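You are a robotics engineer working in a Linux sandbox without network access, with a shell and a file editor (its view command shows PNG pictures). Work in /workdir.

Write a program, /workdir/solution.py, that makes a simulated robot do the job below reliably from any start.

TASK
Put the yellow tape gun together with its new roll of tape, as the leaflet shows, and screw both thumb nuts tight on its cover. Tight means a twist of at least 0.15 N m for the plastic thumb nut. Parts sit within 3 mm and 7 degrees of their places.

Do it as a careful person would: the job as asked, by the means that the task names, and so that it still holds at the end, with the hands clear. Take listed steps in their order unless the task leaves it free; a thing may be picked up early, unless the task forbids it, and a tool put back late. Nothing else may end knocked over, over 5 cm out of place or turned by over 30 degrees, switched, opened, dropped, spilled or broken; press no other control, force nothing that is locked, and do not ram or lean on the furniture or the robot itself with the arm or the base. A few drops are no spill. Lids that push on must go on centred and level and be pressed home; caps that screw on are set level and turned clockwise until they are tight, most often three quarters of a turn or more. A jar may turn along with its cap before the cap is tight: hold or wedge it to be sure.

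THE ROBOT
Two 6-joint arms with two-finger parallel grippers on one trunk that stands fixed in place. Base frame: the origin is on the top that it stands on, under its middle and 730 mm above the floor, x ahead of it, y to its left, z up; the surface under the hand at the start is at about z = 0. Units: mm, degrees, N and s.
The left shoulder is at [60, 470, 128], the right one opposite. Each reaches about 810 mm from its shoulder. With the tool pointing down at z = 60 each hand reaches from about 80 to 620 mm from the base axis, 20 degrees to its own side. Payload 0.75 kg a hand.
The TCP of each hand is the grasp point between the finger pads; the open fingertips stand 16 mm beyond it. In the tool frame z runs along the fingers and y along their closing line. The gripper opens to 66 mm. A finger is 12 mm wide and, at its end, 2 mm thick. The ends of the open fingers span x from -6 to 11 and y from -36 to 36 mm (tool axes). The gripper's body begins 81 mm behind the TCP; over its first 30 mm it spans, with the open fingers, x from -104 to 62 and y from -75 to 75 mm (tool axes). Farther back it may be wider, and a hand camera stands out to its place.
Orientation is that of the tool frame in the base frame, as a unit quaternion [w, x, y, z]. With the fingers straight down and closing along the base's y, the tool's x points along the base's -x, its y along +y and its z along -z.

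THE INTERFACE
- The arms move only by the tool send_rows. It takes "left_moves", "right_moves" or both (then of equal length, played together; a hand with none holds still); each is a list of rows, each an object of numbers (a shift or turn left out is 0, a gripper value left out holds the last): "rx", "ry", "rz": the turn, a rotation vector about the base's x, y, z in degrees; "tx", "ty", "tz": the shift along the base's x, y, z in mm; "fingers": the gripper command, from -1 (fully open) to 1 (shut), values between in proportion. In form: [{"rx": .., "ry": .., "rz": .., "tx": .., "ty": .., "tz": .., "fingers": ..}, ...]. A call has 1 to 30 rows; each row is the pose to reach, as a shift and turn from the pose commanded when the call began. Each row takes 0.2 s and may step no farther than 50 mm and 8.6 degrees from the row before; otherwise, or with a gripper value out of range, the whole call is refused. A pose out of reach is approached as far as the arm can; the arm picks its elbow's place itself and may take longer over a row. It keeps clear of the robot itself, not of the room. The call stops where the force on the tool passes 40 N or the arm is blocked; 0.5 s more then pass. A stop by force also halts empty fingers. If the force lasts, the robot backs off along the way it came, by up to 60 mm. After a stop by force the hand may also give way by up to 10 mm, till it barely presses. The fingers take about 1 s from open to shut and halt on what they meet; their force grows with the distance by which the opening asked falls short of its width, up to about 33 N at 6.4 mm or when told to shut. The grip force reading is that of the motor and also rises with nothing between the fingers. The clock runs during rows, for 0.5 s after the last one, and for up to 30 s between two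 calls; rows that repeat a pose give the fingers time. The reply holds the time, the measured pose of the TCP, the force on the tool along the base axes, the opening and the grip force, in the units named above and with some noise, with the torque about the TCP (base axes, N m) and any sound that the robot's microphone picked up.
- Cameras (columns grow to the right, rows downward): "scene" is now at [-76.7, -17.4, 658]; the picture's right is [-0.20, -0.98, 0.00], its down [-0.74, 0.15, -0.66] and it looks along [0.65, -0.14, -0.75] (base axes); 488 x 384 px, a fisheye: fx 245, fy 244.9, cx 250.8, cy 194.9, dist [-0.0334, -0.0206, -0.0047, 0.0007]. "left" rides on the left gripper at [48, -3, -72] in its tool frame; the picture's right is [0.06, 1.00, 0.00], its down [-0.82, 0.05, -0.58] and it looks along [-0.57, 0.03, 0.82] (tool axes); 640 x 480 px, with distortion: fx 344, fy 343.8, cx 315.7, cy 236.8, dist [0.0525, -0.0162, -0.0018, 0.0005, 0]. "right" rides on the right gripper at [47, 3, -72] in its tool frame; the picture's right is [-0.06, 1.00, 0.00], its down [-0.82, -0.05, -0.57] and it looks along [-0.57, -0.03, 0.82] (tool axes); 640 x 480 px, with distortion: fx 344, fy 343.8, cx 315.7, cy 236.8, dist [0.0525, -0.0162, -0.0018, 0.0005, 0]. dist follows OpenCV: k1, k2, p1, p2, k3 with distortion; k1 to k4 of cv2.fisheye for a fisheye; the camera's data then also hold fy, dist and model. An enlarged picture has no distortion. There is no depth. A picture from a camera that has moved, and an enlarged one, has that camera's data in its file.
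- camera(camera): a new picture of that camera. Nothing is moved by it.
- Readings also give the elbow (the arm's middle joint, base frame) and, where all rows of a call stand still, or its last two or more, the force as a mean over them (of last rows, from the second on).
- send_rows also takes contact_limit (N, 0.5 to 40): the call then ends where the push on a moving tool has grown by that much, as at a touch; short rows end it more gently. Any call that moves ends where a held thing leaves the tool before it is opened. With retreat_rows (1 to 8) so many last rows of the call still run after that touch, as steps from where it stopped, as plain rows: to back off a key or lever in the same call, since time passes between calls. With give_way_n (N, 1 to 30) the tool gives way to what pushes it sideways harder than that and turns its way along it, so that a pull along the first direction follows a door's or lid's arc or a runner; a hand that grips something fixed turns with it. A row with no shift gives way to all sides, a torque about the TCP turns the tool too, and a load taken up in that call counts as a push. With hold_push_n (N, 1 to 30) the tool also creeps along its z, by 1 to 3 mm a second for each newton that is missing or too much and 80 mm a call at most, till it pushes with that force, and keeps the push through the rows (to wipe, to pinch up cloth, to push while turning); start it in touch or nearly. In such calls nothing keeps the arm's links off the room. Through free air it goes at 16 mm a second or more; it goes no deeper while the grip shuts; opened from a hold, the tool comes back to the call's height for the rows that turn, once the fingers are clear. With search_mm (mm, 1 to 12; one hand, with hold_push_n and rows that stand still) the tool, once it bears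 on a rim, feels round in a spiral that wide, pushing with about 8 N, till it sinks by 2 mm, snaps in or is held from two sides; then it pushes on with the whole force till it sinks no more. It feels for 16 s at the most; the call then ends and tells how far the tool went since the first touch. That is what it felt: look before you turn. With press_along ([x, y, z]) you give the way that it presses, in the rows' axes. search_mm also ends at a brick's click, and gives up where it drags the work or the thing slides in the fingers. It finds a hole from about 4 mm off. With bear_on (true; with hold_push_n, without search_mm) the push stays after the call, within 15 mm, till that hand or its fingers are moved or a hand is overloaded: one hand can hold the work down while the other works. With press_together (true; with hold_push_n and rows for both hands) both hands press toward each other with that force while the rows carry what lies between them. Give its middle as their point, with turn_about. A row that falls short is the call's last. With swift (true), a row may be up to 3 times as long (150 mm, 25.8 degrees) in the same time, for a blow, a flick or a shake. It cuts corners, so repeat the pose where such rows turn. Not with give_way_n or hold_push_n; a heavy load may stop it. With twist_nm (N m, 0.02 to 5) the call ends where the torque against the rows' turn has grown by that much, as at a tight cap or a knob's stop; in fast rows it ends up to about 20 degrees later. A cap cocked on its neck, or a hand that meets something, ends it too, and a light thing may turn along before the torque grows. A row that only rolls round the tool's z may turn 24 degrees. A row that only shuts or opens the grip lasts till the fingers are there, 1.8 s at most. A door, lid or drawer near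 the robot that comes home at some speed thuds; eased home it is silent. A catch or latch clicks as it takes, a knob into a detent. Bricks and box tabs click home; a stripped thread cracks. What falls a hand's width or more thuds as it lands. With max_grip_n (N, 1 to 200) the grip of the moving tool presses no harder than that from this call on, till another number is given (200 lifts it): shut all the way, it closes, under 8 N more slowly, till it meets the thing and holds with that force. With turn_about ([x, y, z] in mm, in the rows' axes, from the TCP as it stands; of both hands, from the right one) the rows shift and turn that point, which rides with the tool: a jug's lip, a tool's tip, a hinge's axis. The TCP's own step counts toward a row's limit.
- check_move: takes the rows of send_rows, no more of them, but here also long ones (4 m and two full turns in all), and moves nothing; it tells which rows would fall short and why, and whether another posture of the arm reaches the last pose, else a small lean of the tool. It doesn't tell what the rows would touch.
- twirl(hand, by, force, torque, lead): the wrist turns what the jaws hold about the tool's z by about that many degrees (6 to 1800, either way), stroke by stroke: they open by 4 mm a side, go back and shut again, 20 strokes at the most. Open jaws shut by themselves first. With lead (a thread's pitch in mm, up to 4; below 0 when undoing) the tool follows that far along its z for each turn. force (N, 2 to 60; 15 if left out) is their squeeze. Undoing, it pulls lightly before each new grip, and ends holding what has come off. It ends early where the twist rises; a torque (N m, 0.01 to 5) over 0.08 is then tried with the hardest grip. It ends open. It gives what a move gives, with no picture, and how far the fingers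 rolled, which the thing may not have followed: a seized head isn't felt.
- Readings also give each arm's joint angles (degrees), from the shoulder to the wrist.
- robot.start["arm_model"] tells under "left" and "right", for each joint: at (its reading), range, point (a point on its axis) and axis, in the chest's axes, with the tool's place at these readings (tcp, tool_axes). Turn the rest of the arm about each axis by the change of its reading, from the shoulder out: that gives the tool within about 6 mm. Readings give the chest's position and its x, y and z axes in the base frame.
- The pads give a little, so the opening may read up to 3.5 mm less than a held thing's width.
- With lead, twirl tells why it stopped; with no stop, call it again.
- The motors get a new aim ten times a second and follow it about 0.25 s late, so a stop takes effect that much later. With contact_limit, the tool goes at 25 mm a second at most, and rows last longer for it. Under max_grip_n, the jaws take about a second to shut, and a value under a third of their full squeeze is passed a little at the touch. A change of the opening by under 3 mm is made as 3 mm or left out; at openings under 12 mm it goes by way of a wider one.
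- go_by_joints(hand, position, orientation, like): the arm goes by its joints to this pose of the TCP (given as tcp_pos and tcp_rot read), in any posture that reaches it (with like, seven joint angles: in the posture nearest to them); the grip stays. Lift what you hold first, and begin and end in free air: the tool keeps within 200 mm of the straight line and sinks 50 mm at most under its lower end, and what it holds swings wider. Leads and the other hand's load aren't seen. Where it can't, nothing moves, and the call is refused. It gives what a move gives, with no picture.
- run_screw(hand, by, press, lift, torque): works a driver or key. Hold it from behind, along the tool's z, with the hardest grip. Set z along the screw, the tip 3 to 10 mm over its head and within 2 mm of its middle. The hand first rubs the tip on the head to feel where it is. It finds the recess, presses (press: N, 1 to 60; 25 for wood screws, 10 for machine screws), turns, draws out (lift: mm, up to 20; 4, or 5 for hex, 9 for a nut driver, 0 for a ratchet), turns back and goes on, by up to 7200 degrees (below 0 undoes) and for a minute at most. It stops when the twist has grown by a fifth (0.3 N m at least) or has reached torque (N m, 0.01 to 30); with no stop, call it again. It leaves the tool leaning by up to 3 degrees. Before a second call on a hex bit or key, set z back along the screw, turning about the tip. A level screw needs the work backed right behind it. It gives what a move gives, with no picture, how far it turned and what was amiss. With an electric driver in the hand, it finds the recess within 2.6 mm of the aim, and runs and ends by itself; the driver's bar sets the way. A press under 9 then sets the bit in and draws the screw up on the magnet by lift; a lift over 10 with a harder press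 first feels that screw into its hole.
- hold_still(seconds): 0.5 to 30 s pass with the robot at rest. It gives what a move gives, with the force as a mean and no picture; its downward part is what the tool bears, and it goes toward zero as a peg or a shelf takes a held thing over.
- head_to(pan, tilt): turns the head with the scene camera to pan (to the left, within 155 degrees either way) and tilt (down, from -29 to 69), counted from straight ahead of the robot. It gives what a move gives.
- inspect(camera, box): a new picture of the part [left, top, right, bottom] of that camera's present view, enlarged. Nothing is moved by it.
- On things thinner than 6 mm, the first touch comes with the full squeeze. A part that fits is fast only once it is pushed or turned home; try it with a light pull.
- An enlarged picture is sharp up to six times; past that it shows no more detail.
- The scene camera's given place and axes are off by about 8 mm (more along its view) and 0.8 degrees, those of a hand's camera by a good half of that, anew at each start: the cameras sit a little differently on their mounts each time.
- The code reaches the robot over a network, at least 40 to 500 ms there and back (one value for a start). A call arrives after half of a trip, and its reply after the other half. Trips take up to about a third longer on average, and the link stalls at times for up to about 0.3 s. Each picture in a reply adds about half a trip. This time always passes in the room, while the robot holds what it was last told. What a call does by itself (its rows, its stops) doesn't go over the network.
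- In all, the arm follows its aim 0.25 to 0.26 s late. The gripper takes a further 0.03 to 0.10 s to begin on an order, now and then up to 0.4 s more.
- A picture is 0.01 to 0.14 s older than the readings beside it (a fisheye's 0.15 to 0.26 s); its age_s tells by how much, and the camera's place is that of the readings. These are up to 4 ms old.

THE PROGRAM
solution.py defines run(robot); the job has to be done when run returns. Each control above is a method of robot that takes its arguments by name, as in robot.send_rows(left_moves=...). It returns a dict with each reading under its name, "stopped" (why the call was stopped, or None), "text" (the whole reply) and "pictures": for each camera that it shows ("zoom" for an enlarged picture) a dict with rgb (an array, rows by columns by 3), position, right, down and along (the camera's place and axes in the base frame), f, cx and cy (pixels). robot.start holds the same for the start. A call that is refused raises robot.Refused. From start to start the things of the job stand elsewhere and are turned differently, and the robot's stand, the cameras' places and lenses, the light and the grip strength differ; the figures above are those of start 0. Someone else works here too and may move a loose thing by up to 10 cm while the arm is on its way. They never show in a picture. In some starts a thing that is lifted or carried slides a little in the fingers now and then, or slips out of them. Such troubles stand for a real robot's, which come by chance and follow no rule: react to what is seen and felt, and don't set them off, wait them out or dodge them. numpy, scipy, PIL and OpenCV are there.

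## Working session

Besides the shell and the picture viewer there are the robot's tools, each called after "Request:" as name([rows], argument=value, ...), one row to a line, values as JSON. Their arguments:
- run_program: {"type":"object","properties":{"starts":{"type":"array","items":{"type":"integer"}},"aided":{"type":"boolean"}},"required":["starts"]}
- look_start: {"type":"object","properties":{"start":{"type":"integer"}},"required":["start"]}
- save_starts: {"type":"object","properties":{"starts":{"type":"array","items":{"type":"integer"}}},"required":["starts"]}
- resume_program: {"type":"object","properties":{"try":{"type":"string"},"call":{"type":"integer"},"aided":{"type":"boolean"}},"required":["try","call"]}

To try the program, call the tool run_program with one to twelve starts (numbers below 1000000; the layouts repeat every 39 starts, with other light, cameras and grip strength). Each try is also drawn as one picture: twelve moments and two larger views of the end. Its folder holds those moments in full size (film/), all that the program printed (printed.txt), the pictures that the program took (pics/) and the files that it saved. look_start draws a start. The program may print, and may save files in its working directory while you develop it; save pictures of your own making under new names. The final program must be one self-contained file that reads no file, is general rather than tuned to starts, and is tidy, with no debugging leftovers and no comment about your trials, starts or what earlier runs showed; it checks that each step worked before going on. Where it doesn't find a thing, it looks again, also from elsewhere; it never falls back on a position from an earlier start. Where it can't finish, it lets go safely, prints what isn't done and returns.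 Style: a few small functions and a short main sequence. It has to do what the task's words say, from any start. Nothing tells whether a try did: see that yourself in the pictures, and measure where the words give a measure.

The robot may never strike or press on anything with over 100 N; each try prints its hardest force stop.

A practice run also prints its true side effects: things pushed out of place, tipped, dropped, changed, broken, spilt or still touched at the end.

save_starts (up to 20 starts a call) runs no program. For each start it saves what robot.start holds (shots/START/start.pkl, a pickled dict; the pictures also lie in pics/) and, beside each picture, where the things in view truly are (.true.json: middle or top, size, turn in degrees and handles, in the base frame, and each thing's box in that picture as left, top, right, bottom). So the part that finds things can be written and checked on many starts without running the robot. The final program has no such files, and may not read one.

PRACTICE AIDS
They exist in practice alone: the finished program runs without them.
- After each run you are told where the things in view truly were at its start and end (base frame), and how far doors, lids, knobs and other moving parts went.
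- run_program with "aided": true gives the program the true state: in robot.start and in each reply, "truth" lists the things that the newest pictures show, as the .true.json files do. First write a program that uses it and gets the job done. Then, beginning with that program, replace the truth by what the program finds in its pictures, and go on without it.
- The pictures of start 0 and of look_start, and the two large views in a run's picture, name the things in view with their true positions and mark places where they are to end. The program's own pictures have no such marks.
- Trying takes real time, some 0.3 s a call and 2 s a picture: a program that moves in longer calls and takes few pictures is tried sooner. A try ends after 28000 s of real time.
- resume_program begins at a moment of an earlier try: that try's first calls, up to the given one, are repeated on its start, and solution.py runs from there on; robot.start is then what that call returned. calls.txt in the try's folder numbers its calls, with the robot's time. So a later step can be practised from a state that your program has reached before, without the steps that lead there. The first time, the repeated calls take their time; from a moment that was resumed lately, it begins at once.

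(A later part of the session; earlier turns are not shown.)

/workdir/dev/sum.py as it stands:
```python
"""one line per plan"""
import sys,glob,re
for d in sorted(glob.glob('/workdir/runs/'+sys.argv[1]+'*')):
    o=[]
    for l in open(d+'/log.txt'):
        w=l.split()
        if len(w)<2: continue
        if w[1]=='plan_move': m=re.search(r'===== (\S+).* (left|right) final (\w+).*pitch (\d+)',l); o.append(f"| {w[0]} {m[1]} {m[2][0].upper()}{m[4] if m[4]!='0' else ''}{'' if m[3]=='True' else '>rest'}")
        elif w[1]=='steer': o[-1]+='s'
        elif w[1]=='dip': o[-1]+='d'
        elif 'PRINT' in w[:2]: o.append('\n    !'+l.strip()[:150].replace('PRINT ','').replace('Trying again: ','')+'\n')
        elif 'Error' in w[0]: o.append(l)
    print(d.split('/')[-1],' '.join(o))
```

```bash
cd /workdir; python3 dev/sum.py 021
```

```text
021_start0 | 62 large R 
    !68 the large gear is not where it was seen.
 | 85 large Rsd | 130 idler Rsd | 171 small Rsd | 211 take-up Rsd | 250 tape Rsd | 289 nose L15sd | 334 guide Rsd | 375 reel R39 
    !390 something is in the way of the right hand.
 | 400 reel R39 
    !418 Stopped: row 1 steps farther than a row can; nothing moved. Not done: fit the reel guard, fit the cover, fit the thumb nut, fit the thumb nu

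021_start10 | 62 large Rsd | 101 idler Rsd | 145 small Rsd | 188 take-up Rsd | 225 tape R 
    !239 the right arm was stopped: stopped in row 8 (right hand): the held thing left the tool; the commanded pose is now the measured
 | 252 tape Rsd | 289 nose R51>rest 
    !305 something is in the way of the right hand.
 | 317 nose R51>rest 
    !333 something is in the way of the right hand.
 | 345 nose L51>rest 
    !360 something is in the way of the left hand.
 | 372 nose L51>rest 
    !387 something is in the way of the left hand.
 | 399 nose L51>rest 
    !414 something is in the way of the left hand.
 | 426 nose L51>rest 
    !441 something is in the way of the left hand.
 | 453 nose L51>rest | 489 nose Rsd | 531 guide Rsd | 569 reel R51>rest | 601 reel R28sd | 639 cover L>rest | 669 cover Rsd | 702 thumb R15sdd | 750 thumb L28sd 
    !925 Stopped: row 1 steps farther than a row can; nothing moved. Not done: tighten the thumb nut

021_start22 | 63 large Rsd | 106 idler Rsd | 151 small Rsd | 190 take-up R39sd | 232 tape Rsd | 274 nose Rsd | 312 guide Rsdd | 358 reel R28 
    !373 Stopped: row 1 steps farther than a row can; nothing moved. Not done: fit the reel guard, fit the cover, fit the thumb nut, fit the thumb nu

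021_start5 | 63 large R 
    !70 the large gear is not where it was seen.
 | 88 large Rsd | 131 idler R15sd | 174 small R15sd | 217 take-up R15sd | 258 tape R28sd | 300 nose Lsd | 337 guide R>rest | 368 guide Lsd | 403 reel R51>rest | 435 reel R28sd | 477 cover L15sd | 509 thumb Rsd | 544 thumb Lsddsdd 
    !596 Stopped: row 1 steps farther than a row can; nothing moved. Not done: tighten the thumb nut, tighten the thumb nut
```

```bash
cd /workdir; cat src/10_base.py src/40_robot.py
```

```text
"""Put the tape gun together as its leaflet shows.

The board's printed grid calibrates all three cameras and both arms. Every part is found by
fitting its edges in enlarged pictures, measured again in the fingers, and steered onto its pin.
Poses are 4x4 matrices in the board's frame, whose origin is on the table under the board's
middle; lengths are in mm and angles in degrees.
"""
from contextlib import suppress
from dataclasses import dataclass
from itertools import product

import cv2
import numpy as np
from scipy.ndimage import gaussian_filter1d, median_filter
from scipy.optimize import least_squares
from scipy.spatial.transform import Rotation

APPROACH = 45.0   # how far off the hand stops for a look at a part
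CARRY = 105.0     # how high the tool travels
SLACK = 12.0      # how much wider than a part the fingers come
GRIP = 18.0       # N
TIGHT = 0.29      # N m as the wrist reads it, which leaves room for its friction
STROKE = 270.0    # how far the wrist turns a nut with one grip
THREAD = 1.0      # the studs' pitch
HOPELESS = 200.0  # the cost of a plan that cannot work


class Trouble(Exception):
    """A step did not work; it may be worth another try."""


class Missed(Trouble):
    """A part was not found at the place where it was sought."""


# ---------------------------------------------------------------- geometry

X, Y, Z = np.eye(3)
DOWN = np.diag([-1.0, 1.0, -1.0, 1.0])


def shift(by):
    """The pose that shifts by a vector; like its fellows it also takes stacks."""
    by = np.asarray(by, float)
    pose = np.zeros(by.shape[:-1] + (4, 4)) + np.eye(4)
    pose[..., :3, 3] = by
    return pose


def turn(axis, angle=1.0):
    """The pose that turns about the origin by the rotation vector axis * angle."""
    vector = np.asarray(angle, float)[..., None] * axis
    pose = shift(0 * vector)
    matrix = Rotation.from_rotvec(vector.reshape(-1, 3), degrees=True).as_matrix()
    pose[..., :3, :3] = matrix.reshape(vector.shape + (3,))
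    return pose


def nudge(pose, step):
    """The pose shifted by step[:3] and turned on the spot by step[3:]."""
    moved = turn(step[..., 3:]) @ pose
    moved[..., :3, 3] = pose[..., :3, 3] + step[..., :3]
    return moved


def gap(start, goal):
    """The step that nudges start into goal."""
    rotation = Rotation.from_matrix(goal[..., :3, :3] @ np.swapaxes(start[..., :3, :3], -1, -2))
    return np.concatenate([goal[..., :3, 3] - start[..., :3, 3], rotation.as_rotvec(degrees=True)], -1)


def rotate(pose, vectors):
    return vectors @ np.swapaxes(pose[..., :3, :3], -1, -2)


def apply(pose, points):
    offset = pose[..., :3, 3]
    return rotate(pose, points) + (offset if np.ndim(points) == 1 else offset[..., None, :])


def inverse(pose):
    return np.linalg.inv(pose)


def length(vectors):
    return np.linalg.norm(vectors, axis=-1)


def unit(vectors):
    return vectors / (length(vectors)[..., None] + 1e-9)


def dot(a, b):
    return np.einsum("...i,...i->...", a, b)


def angle_between(a, b):
    return np.degrees(np.arccos(np.clip(dot(a, b), -1, 1)))


def heading(vector):
    return np.degrees(np.arctan2(vector[..., 1], vector[..., 0]))


def twist(pose):
    """How far a pose turns about z."""
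    return heading(pose[:2, 0] + pose[1::-1, 1] * [1, -1])


def levelled(pose):
    """The share of a pose that slides on the table."""
    return shift(pose[:3, 3] * [1, 1, 0]) @ turn(Z, twist(pose))


def wrap(value, period=360.0):
    return (value + period / 2) % period - period / 2


def at_height(points, z):
    return np.c_[points, np.full(len(points), float(z))]


def ring(radius, z, middle=(0, 0)):
    angles = np.linspace(0, 2 * np.pi, round(13 + 3 * radius))
    radius /= np.cos(angles[1] / 2)
    return at_height(radius * np.c_[np.cos(angles), np.sin(angles)] + middle, z)


def along(corners, spacing):
    """Points spread along a chain of corners, and the chain's direction at each."""
    points, directions = [], []
    for a, b in zip(corners[:-1], corners[1:]):
        count = max(1, round(length(b - a) / spacing))
        points += [a + (b - a) * (i + 0.5) / count for i in range(count)]
        directions += [unit(b - a)] * count
    return np.array(points), np.array(directions)


# ---------------------------------------------------------------- the robot

class Head(Camera):
    """The scene camera. It finds the board, and so tells where the robot's base stands."""

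    def __init__(self, robot):
        super().__init__(robot, "scene")
        for pan, tilt in ((-10, 60), (-25, 50), (10, 50)):
            robot.head_to(pan=pan, tilt=tilt)
            robot.hold_still(seconds=0.5)
            given = given_pose(robot.camera(camera="scene")["pictures"]["scene"])
            self.camera_pose = shift(-350 * X) @ given
            self.camera_pose = inverse(spot_body(self.look(BODY_MIDDLE, 380), 450, range(0, 360, 3))) @ self.camera_pose
            if self.find_board():
                self.base = inverse(levelled(given @ inverse(self.camera_pose)))
                return
        raise Trouble("the gun's body on its board is not in sight")

    def find_board(self):
        picture = self.look(BODY_MIDDLE, 150)
        anchor([picture], (3, 1.5))
        if find_body(picture, np.eye(4), (2.5,)).share < 0.6 and not register(picture):
            return False
        self.camera_pose = picture.pose
        self.camera_pose = anchor([picture, self.look(250 * Y, 170), self.look(-250 * Y, 170)], (6, 3, 1.5)).pose
        return True

    def follow_board(self):
        """Take note if the board has been pushed."""
        before = self.camera_pose
        self.find_board()
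        moved = levelled(self.camera_pose @ inverse(before))
        if length(apply(moved, GRID.points) - GRID.points).max() > 0.8:
            self.base = moved @ self.base


AXES = (Z, Y, Y, Z, Y, Z)
UPPER_ARM, FOREARM, HAND = np.array([60.0, 0, 300]), 300.0, 199.7
LINKS = (0 * Z, UPPER_ARM, FOREARM * Z, 0 * Z, 0 * Z, HAND * Z)
JOINT_LOW, JOINT_HIGH = np.array([[-110, -45, 24, -70, 15, -150], [110, 64, 165, 70, 120, 150]])
PARKED = np.array([0.0, -15, 100, 0, 95, 0])
FINGER_HULLS = (np.array([[-1.5, 0, 16], [8.6, 0, 16], [8.6, 1.6, 16], [-30, 8, -64], [20, 27, -40], [26, 5, -30]]),
                np.array([[21, 7, -40], [21, 90, -40], [-30, 8, -64], [-30, 90, -64]]))
PINCH = np.array([3.5, 0, 10.5])  # the middle of the pads' ends
WIDE_OPEN = 66.0


def forward(joints):
    """The tool's pose as seen from the shoulder."""
    pose = np.eye(4)
    for axis, link, angle in zip(AXES, LINKS, np.moveaxis(joints, -1, 0)):
        pose = pose @ turn(axis, angle) @ shift(link)
    return pose


def backward(pose):
    """The joint angles, elbow up, that give a tool pose as seen from the shoulder."""
    wrist = pose[..., :3, 3] - HAND * pose[..., :3, 2]
    span, upper, crank = length(wrist), length(UPPER_ARM), angle_between(unit(UPPER_ARM), Z)
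    at_shoulder, at_wrist = (np.degrees(np.arccos(np.clip((a * a + span ** 2 - b * b) / (2 * a * span), -1, 1)))
                             for a, b in ((upper, FOREARM), (FOREARM, upper)))
    waist, lift, elbow = heading(wrist), angle_between(unit(wrist), Z) - at_shoulder - crank, at_shoulder + at_wrist + crank
    rest = turn(Y, -lift - elbow) @ turn(Z, -waist) @ pose
    return np.stack([waist, lift, elbow, heading(rest[..., :3, 2]), angle_between(rest[..., :3, 2], Z),
                     heading(rest[..., 2, :2] * [-1, 1])], -1)


def friction(joints):
    """For each joint, by how much the command must lead to bear the arm's weight, and to overcome its friction."""
    reach = length(forward(joints)[..., :2, 3])[..., None]
    return (np.array([0, 0.275, -0.35, 0, 0, 0]) - reach * [0, 0.0032, 0.00021, 0, 0, 0],
            np.array([0.2, 0.434, 0.53, 0.22, 0.3, 0.3]) + reach * [0, 0.00134, 0, 0, 0, 0])


class Arm(Camera):
    """An arm with its camera. Pictures of the grid teach it where its readings truly put it."""

    # How far off the stand, the camera's mount, the joints' zeros and the joints' scales may be.
    DOUBT = np.array([[25, 25, 10, 1, 1, 2], [4, 4, 4, 0.4, 0.4, 0.4], [1, 1, 1, 3, 3, 3], [0.002] * 6])

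    def __init__(self, robot, name):
        super().__init__(robot, name)
        self.side = 1 if name == "left" else -1
        self.shoulder, self.base = shift([60, 470 * self.side, 128]), np.eye(4)
        self.errors, self.sightings = np.zeros((4, 6)), []
        self.read(robot.start)
        self.mount = inverse(self.shoulder @ forward(self.joints)) @ given_pose(self.lens)
        self.park()

    def read(self, reply):
        pose = shift(reply[self.name + "_tcp_pos"])
        pose[:3, :3] = Rotation.from_quat(np.roll(reply[self.name + "_tcp_rot"], -1)).as_matrix()
        self.joints, self.opening = backward(inverse(self.shoulder) @ pose), reply[self.name + "_opening"]
        self.holding = reply[self.name + "_grip_force"] > 5 and self.opening > 2
        self.torque = reply[self.name + "_torque"][2]
        return reply

    def tool_at(self, joints, errors=None):
        stand, _, zeros, scales = self.errors if errors is None else errors
        return self.base @ nudge(self.shoulder, stand) @ forward(joints * (1 + scales) + zeros)

    def joints_for(self, pose):
        stand, _, zeros, scales = self.errors
        return (backward(inverse(self.base @ nudge(self.shoulder, stand)) @ pose) - zeros) / (1 + scales)

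    @property
    def pose(self):
        return self.tool_at(self.joints)

    @property
    def camera_pose(self):
        return self.pose @ nudge(self.mount, self.errors[1])

    def strain(self, poses):
        """The cost of reaching tool poses; it rises toward the joints' limits and as the elbow straightens."""
        joints = self.joints_for(poses)
        leeway = np.minimum(joints - JOINT_LOW, JOINT_HIGH - joints).min(-1)
        return 0.3 * (10 - leeway).clip(0) + ((58 - joints[..., 2]).clip(0) / 10) ** 2 + HOPELESS * (leeway < 0)

    def look(self, centre=None, radius=0):
        picture = super().look(centre, radius)
        for hull, side in product(FINGER_HULLS, (1, -1)):
            picture.hide(apply(self.pose, (hull + self.opening / 2 * Y) * [1, side, 1]))
        return picture

    def learn(self, picture, reaches=(4, 1.5, 0.8)):
        """Refine the arm's errors by a picture of the grid, if it shows enough of that."""
        match = anchor([picture], reaches)
        if match.count < 25:
            return False
        spread = np.linalg.inv(match.firmness) + np.diag([0.1, 0.1, 0.1, 0.04, 0.04, 0.04]) ** 2
        self.sightings.append((self.joints, inverse(self.base) @ match.pose, np.linalg.inv(np.linalg.cholesky(spread))))
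        joints, poses, weights = map(np.array, zip(*self.sightings))

        def misses(scaled):
            errors = scaled.reshape(4, 6) * self.DOUBT
            miss = gap(self.tool_at(joints, errors) @ nudge(self.mount, errors[1]), self.base @ poses)
            return np.r_[(weights @ miss[..., None]).ravel(), scaled]

        loss = "cauchy" if len(self.sightings) > 8 else "linear"
        result = least_squares(misses, (self.errors / self.DOUBT).ravel(), loss=loss, f_scale=3, max_nfev=12)
        self.errors = result.x.reshape(4, 6) * self.DOUBT
        return True

    def jump(self, joints):
        """Go through free air by an absolute command, which the relative rows then count from."""
        self.commanded = self.shoulder @ forward(joints + friction(joints)[0])
        orientation = np.roll(Rotation.from_matrix(self.commanded[:3, :3]).as_quat(), 1)
        self.read(self.robot.go_by_joints(hand=self.name, position=self.commanded[:3, 3].tolist(),
                                          orientation=orientation.tolist()))

    def park(self):
        self.jump(PARKED)

    def send(self, commands, **options):
        """Command a series of joint angles."""
        for poses in np.array_split(self.shoulder @ forward(np.array(commands)), len(commands) // 25 + 1):
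            rows = [dict(zip(("tx", "ty", "tz", "rx", "ry", "rz"), row)) for row in gap(self.commanded, poses).tolist()]
            self.commanded = poses[-1]
            reply = self.read(self.robot.send_rows(**{self.name + "_moves": rows}, **options))
            if reply["stopped"]:
                self.commanded = self.shoulder @ forward(self.joints)
                raise Trouble(f"the {self.name} arm was stopped: {reply['stopped']}")

    def routes(self, goal, count):
        """Joint paths that take the tool straight to a pose, turning it about the upright either way, early or late."""
        start = self.pose
        spin = twist(goal @ inverse(start))
        step = gap(start, goal)[:3], gap(start, turn(Z, -spin) @ goal)[3:]
        done = np.linspace(0, 1, count + 1)
        done = done * done * (3 - 2 * done)
        for angle, haste in product((spin, spin - np.copysign(360, spin)), (0, 1, -1)):
            poses = turn(Z, angle * (done + haste * done * (1 - done))) @ turn(step[1], done) @ start
            poses[:, :3, 3] = start[:3, 3] + done[:, None] * step[0]
            yield self.joints_for(poses)

    def move(self, goal, pace=40.0):
        """Move the tool by the easiest route at no more than pace mm a row, leading each joint by its friction."""
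        routes = np.array(list(self.routes(goal, 20)))
        best = ((np.diff(routes, axis=1) ** 2).sum((1, 2)) + 50 * abs(routes - routes.clip(JOINT_LOW, JOINT_HIGH)).sum((1, 2))).argmin()
        steps = gap(forward(routes[best, :-1]), forward(routes[best, 1:]))
        path = list(self.routes(goal, int(20 * max(*length(steps[:, :3]) / pace, *length(steps[:, 3:]) / 7.5)) + 2))[best]
        sag, grip = friction(path)
        commands = path + sag + grip * np.sign(np.gradient(path, axis=0)) * (np.ptp(path, axis=0) > 0.03)
        self.send([*commands, commands[-1], commands[-1], path[-1] + sag[-1]])

    def arrive(self, goal, tolerance):
        """Move gently to a pose, and again till the tool is there."""
        for _ in range(4):
            self.move(goal, 6)
            if length(gap(self.pose, goal)[:3]) < tolerance:
                return
        if length(gap(self.pose, goal)[:3]) > 2.5 * tolerance:
            raise Trouble(f"something is in the way of the {self.name} hand")

    def slopes(self, held):
        """The step that a held thing makes for one degree of each joint."""
        return gap(self.pose @ held, self.tool_at(self.joints + 0.1 * np.eye(6)) @ held) / 0.1

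    def ease(self, steps, rows, lead):
        """Turn some joints a little, while friction keeps the others still."""
        sag, grip = friction(self.joints)
        path = self.joints + sag + np.linspace(0, steps, rows + 1)[1:]
        led = path + lead * grip * np.sign(steps)
        self.send([*led, led[-1], path[-1]] if lead else path)

    def steer(self, held, goal):
        """Coax a held thing to where a dip will take it through a goal."""
        joints, axes = [0, 4, 5, 1], [0, 1, 5, 2]
        for attempt in range(20):
            slopes = self.slopes(held)[joints]
            wanted = np.linalg.solve(slopes[:, axes].T, gap(self.pose @ held, goal)[axes])[:3]
            misses = abs(wanted) * [length(slopes[0, :2]), length(slopes[1, :2]), 0.3]
            if length(misses) < 0.45 + 0.02 * attempt:
                return
            steps = np.zeros(6)
            steps[joints[:3]] = wanted * (misses > 0.26)
            self.ease(steps, 1, 0.8)

    def dip(self, held, height):
        """Lower a held thing by the shoulder alone."""
        self.ease(np.eye(6)[1] * (height - (self.pose @ held)[2, 3]) / self.slopes(held)[1, 2], 4, 1.0)

    def roll(self, angle):
        self.ease(np.eye(6)[5] * angle, int(abs(angle) / 21) + 1, 0)

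    def fingers(self, opening, **options):
        rows = [{"fingers": float(np.clip(1 - 2 * opening / WIDE_OPEN, -1, 1))}] * 2
        self.read(self.robot.send_rows(**{self.name + "_moves": rows}, **options))

    def outward(self, point):
        """The heading from the shoulder to a point."""
        return heading(point - (self.base @ self.shoulder)[:3, 3])

    def calibrate(self, base):
        """Look at the gun's body to tell the grid's squares apart, then at the grid from all sides."""
        self.base = base
        self.fingers(WIDE_OPEN)
        for distance in (190, 230, 150):
            self.move(shift(BODY_MIDDLE) @ turn(Z, self.outward(BODY_MIDDLE)) @ turn(Y, -20) @ DOWN @ shift([100, 0, -distance]))
            picture = self.look()
            if register(picture) and self.learn(picture):
                break
        else:
            raise Trouble(f"the {self.name} hand's camera does not find the gun's body")
        spots = np.array([[-75, y * self.side, 115] for y in range(-50, 310, 10)])
        spot = spots[abs(length(spots - (base @ self.shoulder)[:3, 3]) - 440).argmin()]
        for roll, tip, lean in ((0, -15, 0), (25, 0, 0), (70, 15, -15), (110, 0, 0), (20, 0, 20), (-40, 15, 0), (-100, -10, 10)):
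            pose = shift(spot) @ turn(Z, self.outward(spot)) @ turn([lean, tip, 0]) @ turn(Z, roll * self.side) @ DOWN
            self.move(pose)
            picture = self.look()
            square_up(picture)
            self.learn(picture, (10, 5, 2, 0.8))
```

```bash
cd /workdir; cat src/50_bench.py
```

```text
# ---------------------------------------------------------------- the bench

def prism(outline, top):
    return np.r_[at_height(outline, 0), at_height(outline, top)]


def post(middle, radius, top):
    return prism(ring(radius, 0, middle)[:, :2], top)


# Things are given by the corners of their convex pieces.
WALLS = np.stack([at_height(RIM, RIM_TOP), inset(at_height(RIM, RIM_TOP), WALL), at_height(RIM, BOARD_TOP)], 1)
GUN = [prism([*RIM, [8, 133], [-9, 131]], 14), *np.concatenate([WALLS[:-1], WALLS[1:]], 1),
       prism([[15, -66], [-9, -108], [-14, -150], [-5, -165], [25, -160], [64, -104], [55, -64]], 35),
       post(REEL_STUD, 4.5, 49), post(NOSE_STUD, 6, 49), *(post(pin, 2.5, 25) for pin in GUARD_PINS),
       *(post(pin, 3, 31) for pin in (IDLER_PIN, WINDING_PIN, GUIDE_PIN, NOSE_PIN)),
       *(post(peg, 6, 25) for peg in ((-25, 78), (-25, -14), (78, 86)))]
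LEAFLET = [prism(list(product((165 + 0.45 * z, 400), (-270, 270))), z + 10) for z in range(0, 260, 10)]
BOARD_CORNERS = np.concatenate(BOARD.chains())


def pieces(part, pose):
    return [apply(pose, np.concatenate(block.chains())) for block in part.blocks]


def settle(part, match, picture):
    """The pose of a part that was seen, made to agree with the ground that it lies on."""
    pose = match.pose
    up = rotate(pose, pose[2, :3].round())
    if angle_between(unit(up), Z) < 7 and length(up) < 1.1:
        middle = apply(pose, part.middle)
        pose = shift(middle) @ turn(np.degrees(np.cross(up, Z))) @ shift(-middle) @ pose
        doubt = [2, 2, 0.1, 0.1, 0.1, 3]
    else:
        doubt = [2, 2, 1, 3, 3, 3]
    pose = set_down(part, pose, unit(pose[:3, 3] - picture.eye))
    return fit(part, pose, [picture], doubt, (1.6, 1.0)).pose


class Survey:
    """A map of the colours on the bench as compared with the board's grey, and of what stands out from the ground."""
    POINTS = ground(np.array([-50, 0, 20]), 540, 2.0)[110:-110]

    def __init__(self, head, hidden):
        self.head, colours, shown = head, [], []
        for points in np.array_split(self.POINTS, 3, 1):
            picture = head.look(points.mean((0, 1)), 340)
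            for corners in hidden:
                picture.hide(corners)
            colours.append(tint(picture.sample(points)))
            shown.append(picture.shows(points))
        colours = cv2.GaussianBlur(np.hstack(colours), (0, 0), 0.7)
        self.colours = colours - np.median(colours[BOARD.distance(self.POINTS) < 10], 0)
        odd = [length((colours - median_filter(colours, 81, axes=axis)) / [0.2, 0.2, 0.3]) for axis in (0, 1)]
        self.odd = np.minimum(*odd).clip(0, 1) ** 2 * np.hstack(shown)

    def find(self, part, misses):
        """Look closely at the patches of a part's colour and size, less keenly where a hand has missed it."""
        spread = np.array([0.13, 0.15, 0.5]) + 0.2 * length(part.colour[:2])
        alike = self.odd * np.exp(-0.5 * length((self.colours - part.colour) / spread) ** 2)
        size = 20 if part is COVER else part.radius
        score = cv2.GaussianBlur(alike, (0, 0), 0.3 * size) - 1.5 * cv2.GaussianBlur(alike, (0, 0), 0.75 * size)
        for place in misses:
            score[length(self.POINTS - place) < 30] *= 0.6
        for _ in range(6):
            place = self.POINTS.reshape(-1, 3)[score.argmax()]
            picture = self.head.look(place, part.radius + 35)
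            match = locate(part, picture, attitudes(part, place), 8 + 0.5 * size)
            if match.share > 0.42:
                self.odd[length(self.POINTS - apply(match.pose, part.middle)) < size + 8] = 0
                return settle(part, match, picture)
            score[length(self.POINTS - place) < size + 5] = 0
        return None


class Relief:
    """How high things stand at each square mm, and how high within some margins round it."""
    MARGINS, WEIGHTS = (0, 2, 5, 12), (6.0, 1.0, 0.25, 0.05)
    HALF = np.array([600, 900])

    def __init__(self, things):
        self.heights = np.zeros(2 * self.HALF[::-1] + 1, np.uint8)
        for corners in sorted(things, key=lambda corners: corners[:, 2].max()):
            cv2.fillConvexPoly(self.heights, cv2.convexHull(self.cells(corners)), corners[:, 2].max())
        discs = [cv2.getStructuringElement(cv2.MORPH_ELLIPSE, (2 * margin + 1,) * 2) for margin in self.MARGINS]
        self.around = np.stack([cv2.dilate(self.heights, disc) for disc in discs], -1)

    def cells(self, points):
        return (points[..., :2].clip(-self.HALF, self.HALF) + self.HALF + 0.5).astype(np.int32)

    def crowding(self, points):
        """The cost of putting each set of points so near to things."""
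        x, y = np.moveaxis(self.cells(points), -1, 0)
        return (self.around[y, x] - points[..., 2:].astype(np.float32)).max(-2).clip(0, 12) @ self.WEIGHTS

    def free_spot(self, radius, near):
        """A spot on the board near a point, with room for a thing of some radius."""
        room = cv2.distanceTransform((self.heights <= BOARD_TOP).astype(np.uint8), cv2.DIST_L2, 5)
        spots = at_height(list(product(range(-120, 100, 10), range(-350, 351, 10))), BOARD_TOP)
        x, y = self.cells(spots).T
        return spots[(length(spots - near) - 30 * room[y, x].clip(0, radius + 25)).argmin()]


# ---------------------------------------------------------------- choosing a grasp

def hand_points(opening):
    """Points on the fingers and on the gripper's body, in the tool's frame."""
    up, across = np.array(list(product((0, 4, 8, 12, 17, 24, 34, 48), (-1, 0, 1)))).T
    finger = np.c_[3.5 + across * (5 + 0.37 * up), opening / 2 + 1.6 + 0.45 * up, 16 - up]
    body = [[62, 15, -60], [45, 22, -55], [15, 75, -78], [-15, 75, -78], [-40, 30, -78], [-72, 28, -78], [-104, 25, -78],
            [-104, 0, -78], [80, 25, -100], [35, 35, -200], [-35, 35, -200]]
    return np.concatenate([np.r_[finger, body] * [1, side, 1] for side in (1, -1)])


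def grasps(part):
    """The tool poses in a part's frame from which the fingers can take it, and its width in each."""
    grip, poses, widths = part.grip, [], []
    for yaw, pitch in product(range(0, 360, 15 if grip.round else 90), (0, 15, -15, 28, -28, 39, -39, 51, -51)):
        lean = np.radians(pitch)
        height = max(grip.high - 4, grip.low + 2.5 + 5.4 * np.cos(lean) + 5 * abs(np.sin(lean)))
        poses.append(turn(Z, yaw) @ shift([3.5 * np.sin(lean), 0, height]) @ turn(Y, pitch) @ DOWN @ shift(-PINCH))
        widths.append(2 * grip.half[0 if yaw % 180 else -1])
    return np.array(poses), np.array(widths)


def raised(pose):
    return shift(max(0, CARRY - pose[2, 3]) * Z) @ pose


def aloft(poses):
    """Where the tool is clear to turn, before or after it visits a pose."""
    return shift(poses[..., :3, 3].clip([-130, -999, CARRY], [70, 999, 999]) - poses[..., :3, 3]) @ poses


def awkwardness(arms, relief, part, poses, slack):
    """The cost of holding a part, by arm, by the part's pose and by grasp, with the fingers slack mm wider than it."""
    holds, widths = grasps(part)
    tools = poses[:, None] @ holds
    cost = relief.crowding(apply(tools, np.array([hand_points(width + slack) for width in widths])))
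    cost += (angle_between(tools[..., :3, 2], -Z) / 18) ** 2 + 4 * (-tools[..., 2, 0]).clip(0)
    visited = np.array([tools, tools @ shift(-APPROACH * Z), aloft(tools)])
    return cost + np.array([arm.strain(visited).max(0) for arm in arms])


@dataclass
class Plan:
    arm: Arm
    grasp: np.ndarray   # the tool's pose in the part's frame
    width: float
    target: np.ndarray  # the part's pose at the end
    final: bool         # whether that is its seat


def plan_move(arms, relief, part, pose, seat, whim):
    """Choose how to take a part to its seat, or else to a spot from which that is easier. whim varies the choice."""
    holds, widths = grasps(part)
    spins = turn(Z, np.arange(0, 360, 15))
    seats = seat @ spins[::1 if part.grip.round else 12 if part is GUARD else 24]
    take = awkwardness(arms, relief, part, pose[None], SLACK)
    take += np.random.default_rng(whim).uniform(0, 2 * whim, take.shape)
    put = 1.5 * awkwardness(arms, relief, part, seats, 4)
    options = [(take + put, seats, True)]
    for near in apply(arms[0].base, np.array([[230, 0, 0], [280, 200, 0], [280, -200, 0]])):
        rests = shift(relief.free_spot(part.radius, near)) @ spins
        rest = awkwardness(arms, relief, part, rests, SLACK)
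        onward = (rest + put.min(1, keepdims=True)).min((0, 2), keepdims=True).clip(0, HOPELESS / 3)
        options.append((take + rest + onward + 8, rests, False))
    costs, targets, final = min(options, key=lambda option: option[0].min())
    if costs.min() > HOPELESS:
        raise Trouble(f"no hand can take the {part.name} where it lies")
    arm, target, grasp = np.unravel_index(costs.argmin(), costs.shape)
    return Plan(arms[arm], holds[grasp], widths[grasp], targets[target], final)
```

```bash
cd /workdir; cat src/60_handling.py src/70_job.py
```

```text
# ---------------------------------------------------------------- handling

def spun_like(pose, model, period=None):
    """A pose spun about its own z, by whole periods if one is given, to be most like a model."""
    angle = twist(inverse(pose) @ model)
    return pose @ turn(Z, angle - (wrap(angle, period) if period else 0))


def see(arm, part, pose, reach):
    """Find a part near a pose with the hand's camera."""
    picture = arm.look(apply(pose, part.middle), part.radius + reach)
    spins = np.linspace(-12, 12, 7) if part.period else [0]
    return locate(part, picture, pose @ turn(Z, spins), reach), picture


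def pick(plan, part, pose):
    """Take a part and lift it. Gives its pose in the tool's frame."""
    arm = plan.arm
    arm.move(aloft(pose @ plan.grasp))
    arm.move(pose @ plan.grasp @ shift(-APPROACH * Z))
    arm.learn(arm.look())
    match, picture = see(arm, part, pose, 12)
    if match.share < 0.45:
        raise Missed(f"the {part.name} is not where it was seen")
    pose = settle(part, match, picture)
    goal = spun_like(pose, arm.pose @ inverse(plan.grasp), None if part.grip.round else 180) @ plan.grasp
    arm.fingers(plan.width + SLACK)
    arm.move(goal @ shift(-16 * Z))
    arm.arrive(goal, 1.6)
    held = inverse(arm.pose) @ pose
    arm.fingers(0, max_grip_n=GRIP)
    if not -4 < arm.opening - plan.width < 2.5:
        raise Trouble(f"the fingers did not close on the {part.name}")
    arm.move(shift(APPROACH * Z) @ arm.pose, 12)
    arm.move(aloft(arm.pose))
    return shift(-apply(held, part.middle)[1] * Y) @ held


def in_hand(arm, part, held):
    """Measure how a part sits in the fingers."""
    match, picture = see(arm, part, arm.pose @ held, 8)
    if match.share < 0.4:
        raise Trouble(f"the {part.name} has slipped")
    unmoved = fit(part.rim if part is COVER else part, arm.pose @ held, [picture], [0.7, 0.7, 0.5, 1, 1, 3], (1.6, 1.2, 1.0, 1.0))
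    return inverse(arm.pose) @ (unmoved if unmoved.share > match.share - 0.05 else match).pose


def let_go(arm, width):
    arm.fingers(width + 4)
    arm.move(shift(30 * Z) @ arm.pose, 8)
    arm.fingers(WIDE_OPEN)


def put_down(plan, part, held):
    arm = plan.arm
    arm.move(aloft(plan.target @ plan.grasp), 25)
    held = in_hand(arm, part, held)
    goal = spun_like(plan.target, arm.pose @ held) @ inverse(held)
    arm.move(shift(15 * Z) @ goal, 15)
    arm.move(goal, 4)
    let_go(arm, plan.width + 4)


def meshed(gear, seat, mate, mate_pose):
    """A gear's seat, spun so that a gap faces the tooth of its mate."""
    toward = heading(seat[:3, 3] - mate_pose[:3, 3])
    tooth = toward + 180 + ((toward - heading(mate_pose[:3, 0])) / mate.period - 0.5) * gear.period
    return shift(seat[:3, 3]) @ turn(Z, tooth)


def thread_on(arm, part, held, seat):
    """Bring a held part's hole over its pin and dip it till it has taken. Gives its pose in the tool's frame."""
    depth = 3.0 if part in NUTS else 6.0
    for attempt in range(7):
        held = in_hand(arm, part, held)
        mouth = shift(part.entry * Z) @ spun_like(seat, arm.pose @ held, part.period)
        arm.move(shift(4.5 * Z) @ mouth @ inverse(held), 12)
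        arm.steer(held, shift(0.25 * attempt * turn(Z, 137 * attempt)[:3, 0]) @ mouth)
        for push in (0, 1.5):
            arm.dip(held, mouth[2, 3] - depth - push)
            held = in_hand(arm, part, held)
            off = gap(mouth, arm.pose @ held)
            if off[2] < -0.55 * depth and length(off[:2]) < 3 and length(off[3:5]) < 6:
                return held
        arm.move(shift(18 * Z) @ arm.pose, 8)
    raise Trouble(f"the {part.name} does not go onto its pin")


def lower(arm, part, held, seat):
    """Slide a part down its pin, wiggling it where it catches."""
    goal = spun_like(seat, arm.pose @ held, part.period)
    for push, wiggle in enumerate((0, 0, 5, -5, 11, -11)):
        arm.move(shift(-(0.5 + 0.5 * push) * Z) @ goal @ turn(Z, wiggle * part.grip.round) @ inverse(held), 4)
        if (arm.pose @ held)[2, 3] < seat[2, 3] + 1.5:
            return


def tighten(arm, nut, seat):
    """Run a nut down its stud in strokes, the last of them step by step, till the wrist feels it tight."""
    pose = shift(6 * Z) @ seat
    poise = turn(Z, arm.outward(seat[:3, 3]) + STROKE / 2) @ DOWN
    arm.move(aloft(shift(seat[:3, 3]) @ poise))
    for _ in range(24):
        arm.fingers(2 * nut.grip.half[0] + 9)
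        arm.roll(-STROKE / 2 - arm.joints[5])
        match, _ = see(arm, nut, pose, 8)
        if match.share < 0.45:
            raise Trouble("a thumb nut is not on its stud")
        pose = shift(match.pose[:3, 3])
        arm.arrive(pose @ poise @ shift([-0.7, 0, -18.7]), 1.3)
        free = min(STROKE, 360 * (pose[2, 3] - seat[2, 3] - 0.7) / THREAD)
        arm.fingers(0, max_grip_n=13 if free > 90 else 200)
        if free > 90:
            arm.roll(free)
            continue
        felt = [0]
        while arm.joints[5] < STROKE / 2 and length(gap(pose, arm.pose)[:2]) < 3.5:
            arm.roll(4 if felt[-1] > 0.1 else 13)
            felt.append(arm.torque)
            if felt[-1] >= TIGHT and felt[-2] >= 0.75 * TIGHT:
                return let_go(arm, 2 * nut.grip.half[0] + 5)
    raise Trouble("a thumb nut does not get tight")


# ---------------------------------------------------------------- the job

class Job:
    """The robot at work, and what it knows about the gun."""

    def __init__(self, robot):
        self.arms = [Arm(robot, name) for name in ("left", "right")]
        self.head = Head(robot)
        for arm in self.arms:
            arm.calibrate(self.head.base)
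            arm.park()
        stands = [post((0, 0), 55, 12), post((0, 0), 25, 250)]
        stands += [post((60, y), radius, top) for y in (470, -470) for radius, top in ((105, 12), (72, 250))]
        self.surroundings = [*LEAFLET, *(apply(self.head.base, corners) for corners in stands)]
        self.body, self.seated, self.misses = np.eye(4), {}, {part: [] for part in PARTS}

    def loose_parts(self):
        """The poses of the loose parts that the head sees."""
        self.head.follow_board()
        for arm in self.arms:
            arm.base = self.head.base
        survey = Survey(self.head, [*GUN, *self.surroundings])
        loose = sorted((part for part in PARTS if part not in self.seated), key=lambda part: -length(part.colour[:2]))
        poses = {part: survey.find(part, self.misses[part]) for part in loose}
        nuts = [nut for nut in NUTS if nut in poses]
        poses.update(zip(nuts, sorted(map(poses.get, nuts), key=lambda pose: np.inf if pose is None else pose[1, 3])))
        return {part: pose for part, pose in poses.items() if pose is not None}

    def find_seat(self, arm, part):
        """Where a part's seat is as reckoned by an arm that hovers over it."""
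        picture = arm.look()
        arm.learn(picture)
        match = find_body(picture, self.body)
        if match.share > 0.5 and COVER not in self.seated:
            self.body = match.pose
        seat = arm.camera_pose @ inverse(picture.pose) @ self.body @ part.seat
        mate = {IDLER: LARGE_GEAR, SMALL_GEAR: IDLER}.get(part)
        return meshed(part, seat, mate, self.seated[mate]) if mate else seat

    def fit_in(self, plan, part, held):
        """Put a held part onto its pin, and see that it sits."""
        arm = plan.arm
        arm.move(shift((70 - plan.target[2, 3]) * Z) @ plan.target @ plan.grasp, 25)
        seat = self.find_seat(arm, part)
        held = thread_on(arm, part, held, seat)
        if part in NUTS:
            seat = shift(6 * Z) @ seat
        else:
            lower(arm, part, held, seat)
        seat = spun_like(seat, arm.pose @ held)
        let_go(arm, plan.width)
        match, _ = see(arm, part, seat, 6)
        off = gap(seat, match.pose)
        if match.share < 0.45 or length(off[:2]) > 3 or off[2] > 2 or length(off[3:5]) > 6:
            raise Trouble(f"the {part.name} does not sit in its place")
        self.seated[part] = match.pose

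    def bring(self, part, attempt):
        """Take a part to its seat, or at least nearer to it. Tells whether it is seated."""
        loose = self.loose_parts()
        if part not in loose:
            raise Trouble(f"the {part.name} is not in sight")
        pose = loose.pop(part)
        others = [corners for item in {**loose, **self.seated}.items() for corners in pieces(*item)]
        relief = Relief([BOARD_CORNERS, *GUN, *self.surroundings, *others])
        plan = plan_move(self.arms, relief, part, pose, self.body @ part.seat, attempt)
        try:
            held = pick(plan, part, pose)
            (self.fit_in if plan.final else put_down)(plan, part, held)
        except Missed:
            self.misses[part].append(pose[:3, 3])
            raise
        finally:
            withdraw(plan.arm, pose @ plan.grasp)
        return plan.final

    def screw_down(self, nut, attempt):
        over = {arm: aloft(nut.seat @ turn(Z, arm.outward(nut.seat[:3, 3])) @ DOWN) for arm in self.arms}
        arm = min(over, key=lambda arm: arm.strain(over[arm]))
        try:
            arm.move(over[arm])
            tighten(arm, nut, self.find_seat(arm, nut))
        finally:
            withdraw(arm)
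        return True


def withdraw(arm, source=None):
    """Free a hand and park it. What it still holds goes back to the tool pose that it was taken from."""
    with suppress(Trouble):
        if arm.holding and source is not None and length(gap(arm.pose, source)[:3]) > 10:
            for pose in (raised(arm.pose), aloft(source), shift(20 * Z) @ source, shift(2 * Z) @ source):
                arm.move(pose, 15)
    with suppress(Trouble):
        if arm.opening < WIDE_OPEN - 2:
            let_go(arm, arm.opening + 2)
        arm.move(shift(40 * Z) @ aloft(arm.pose))
    arm.park()


def persist(step, part):
    """Try a step till it is done."""
    for attempt in range(12):
        try:
            if step(part, attempt):
                return
        except Trouble as trouble:
            print(f"Trying again: {trouble}.")
    raise Trouble(f"too many tries with the {part.name}")


def run(robot):
    steps = [("fit", part) for part in PARTS] + [("tighten", nut) for nut in NUTS]
    try:
        job = Job(robot)
        while steps:
            action, part = steps[0]
            persist(job.bring if action == "fit" else job.screw_down, part)
            steps.pop(0)
        print("The tape gun is put together and both thumb nuts are tight.")
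    except (Trouble, robot.Refused) as trouble:
        print(f"Stopped: {trouble}. Not done:", ", ".join(f"{action} the {part.name}" for action, part in steps))
```

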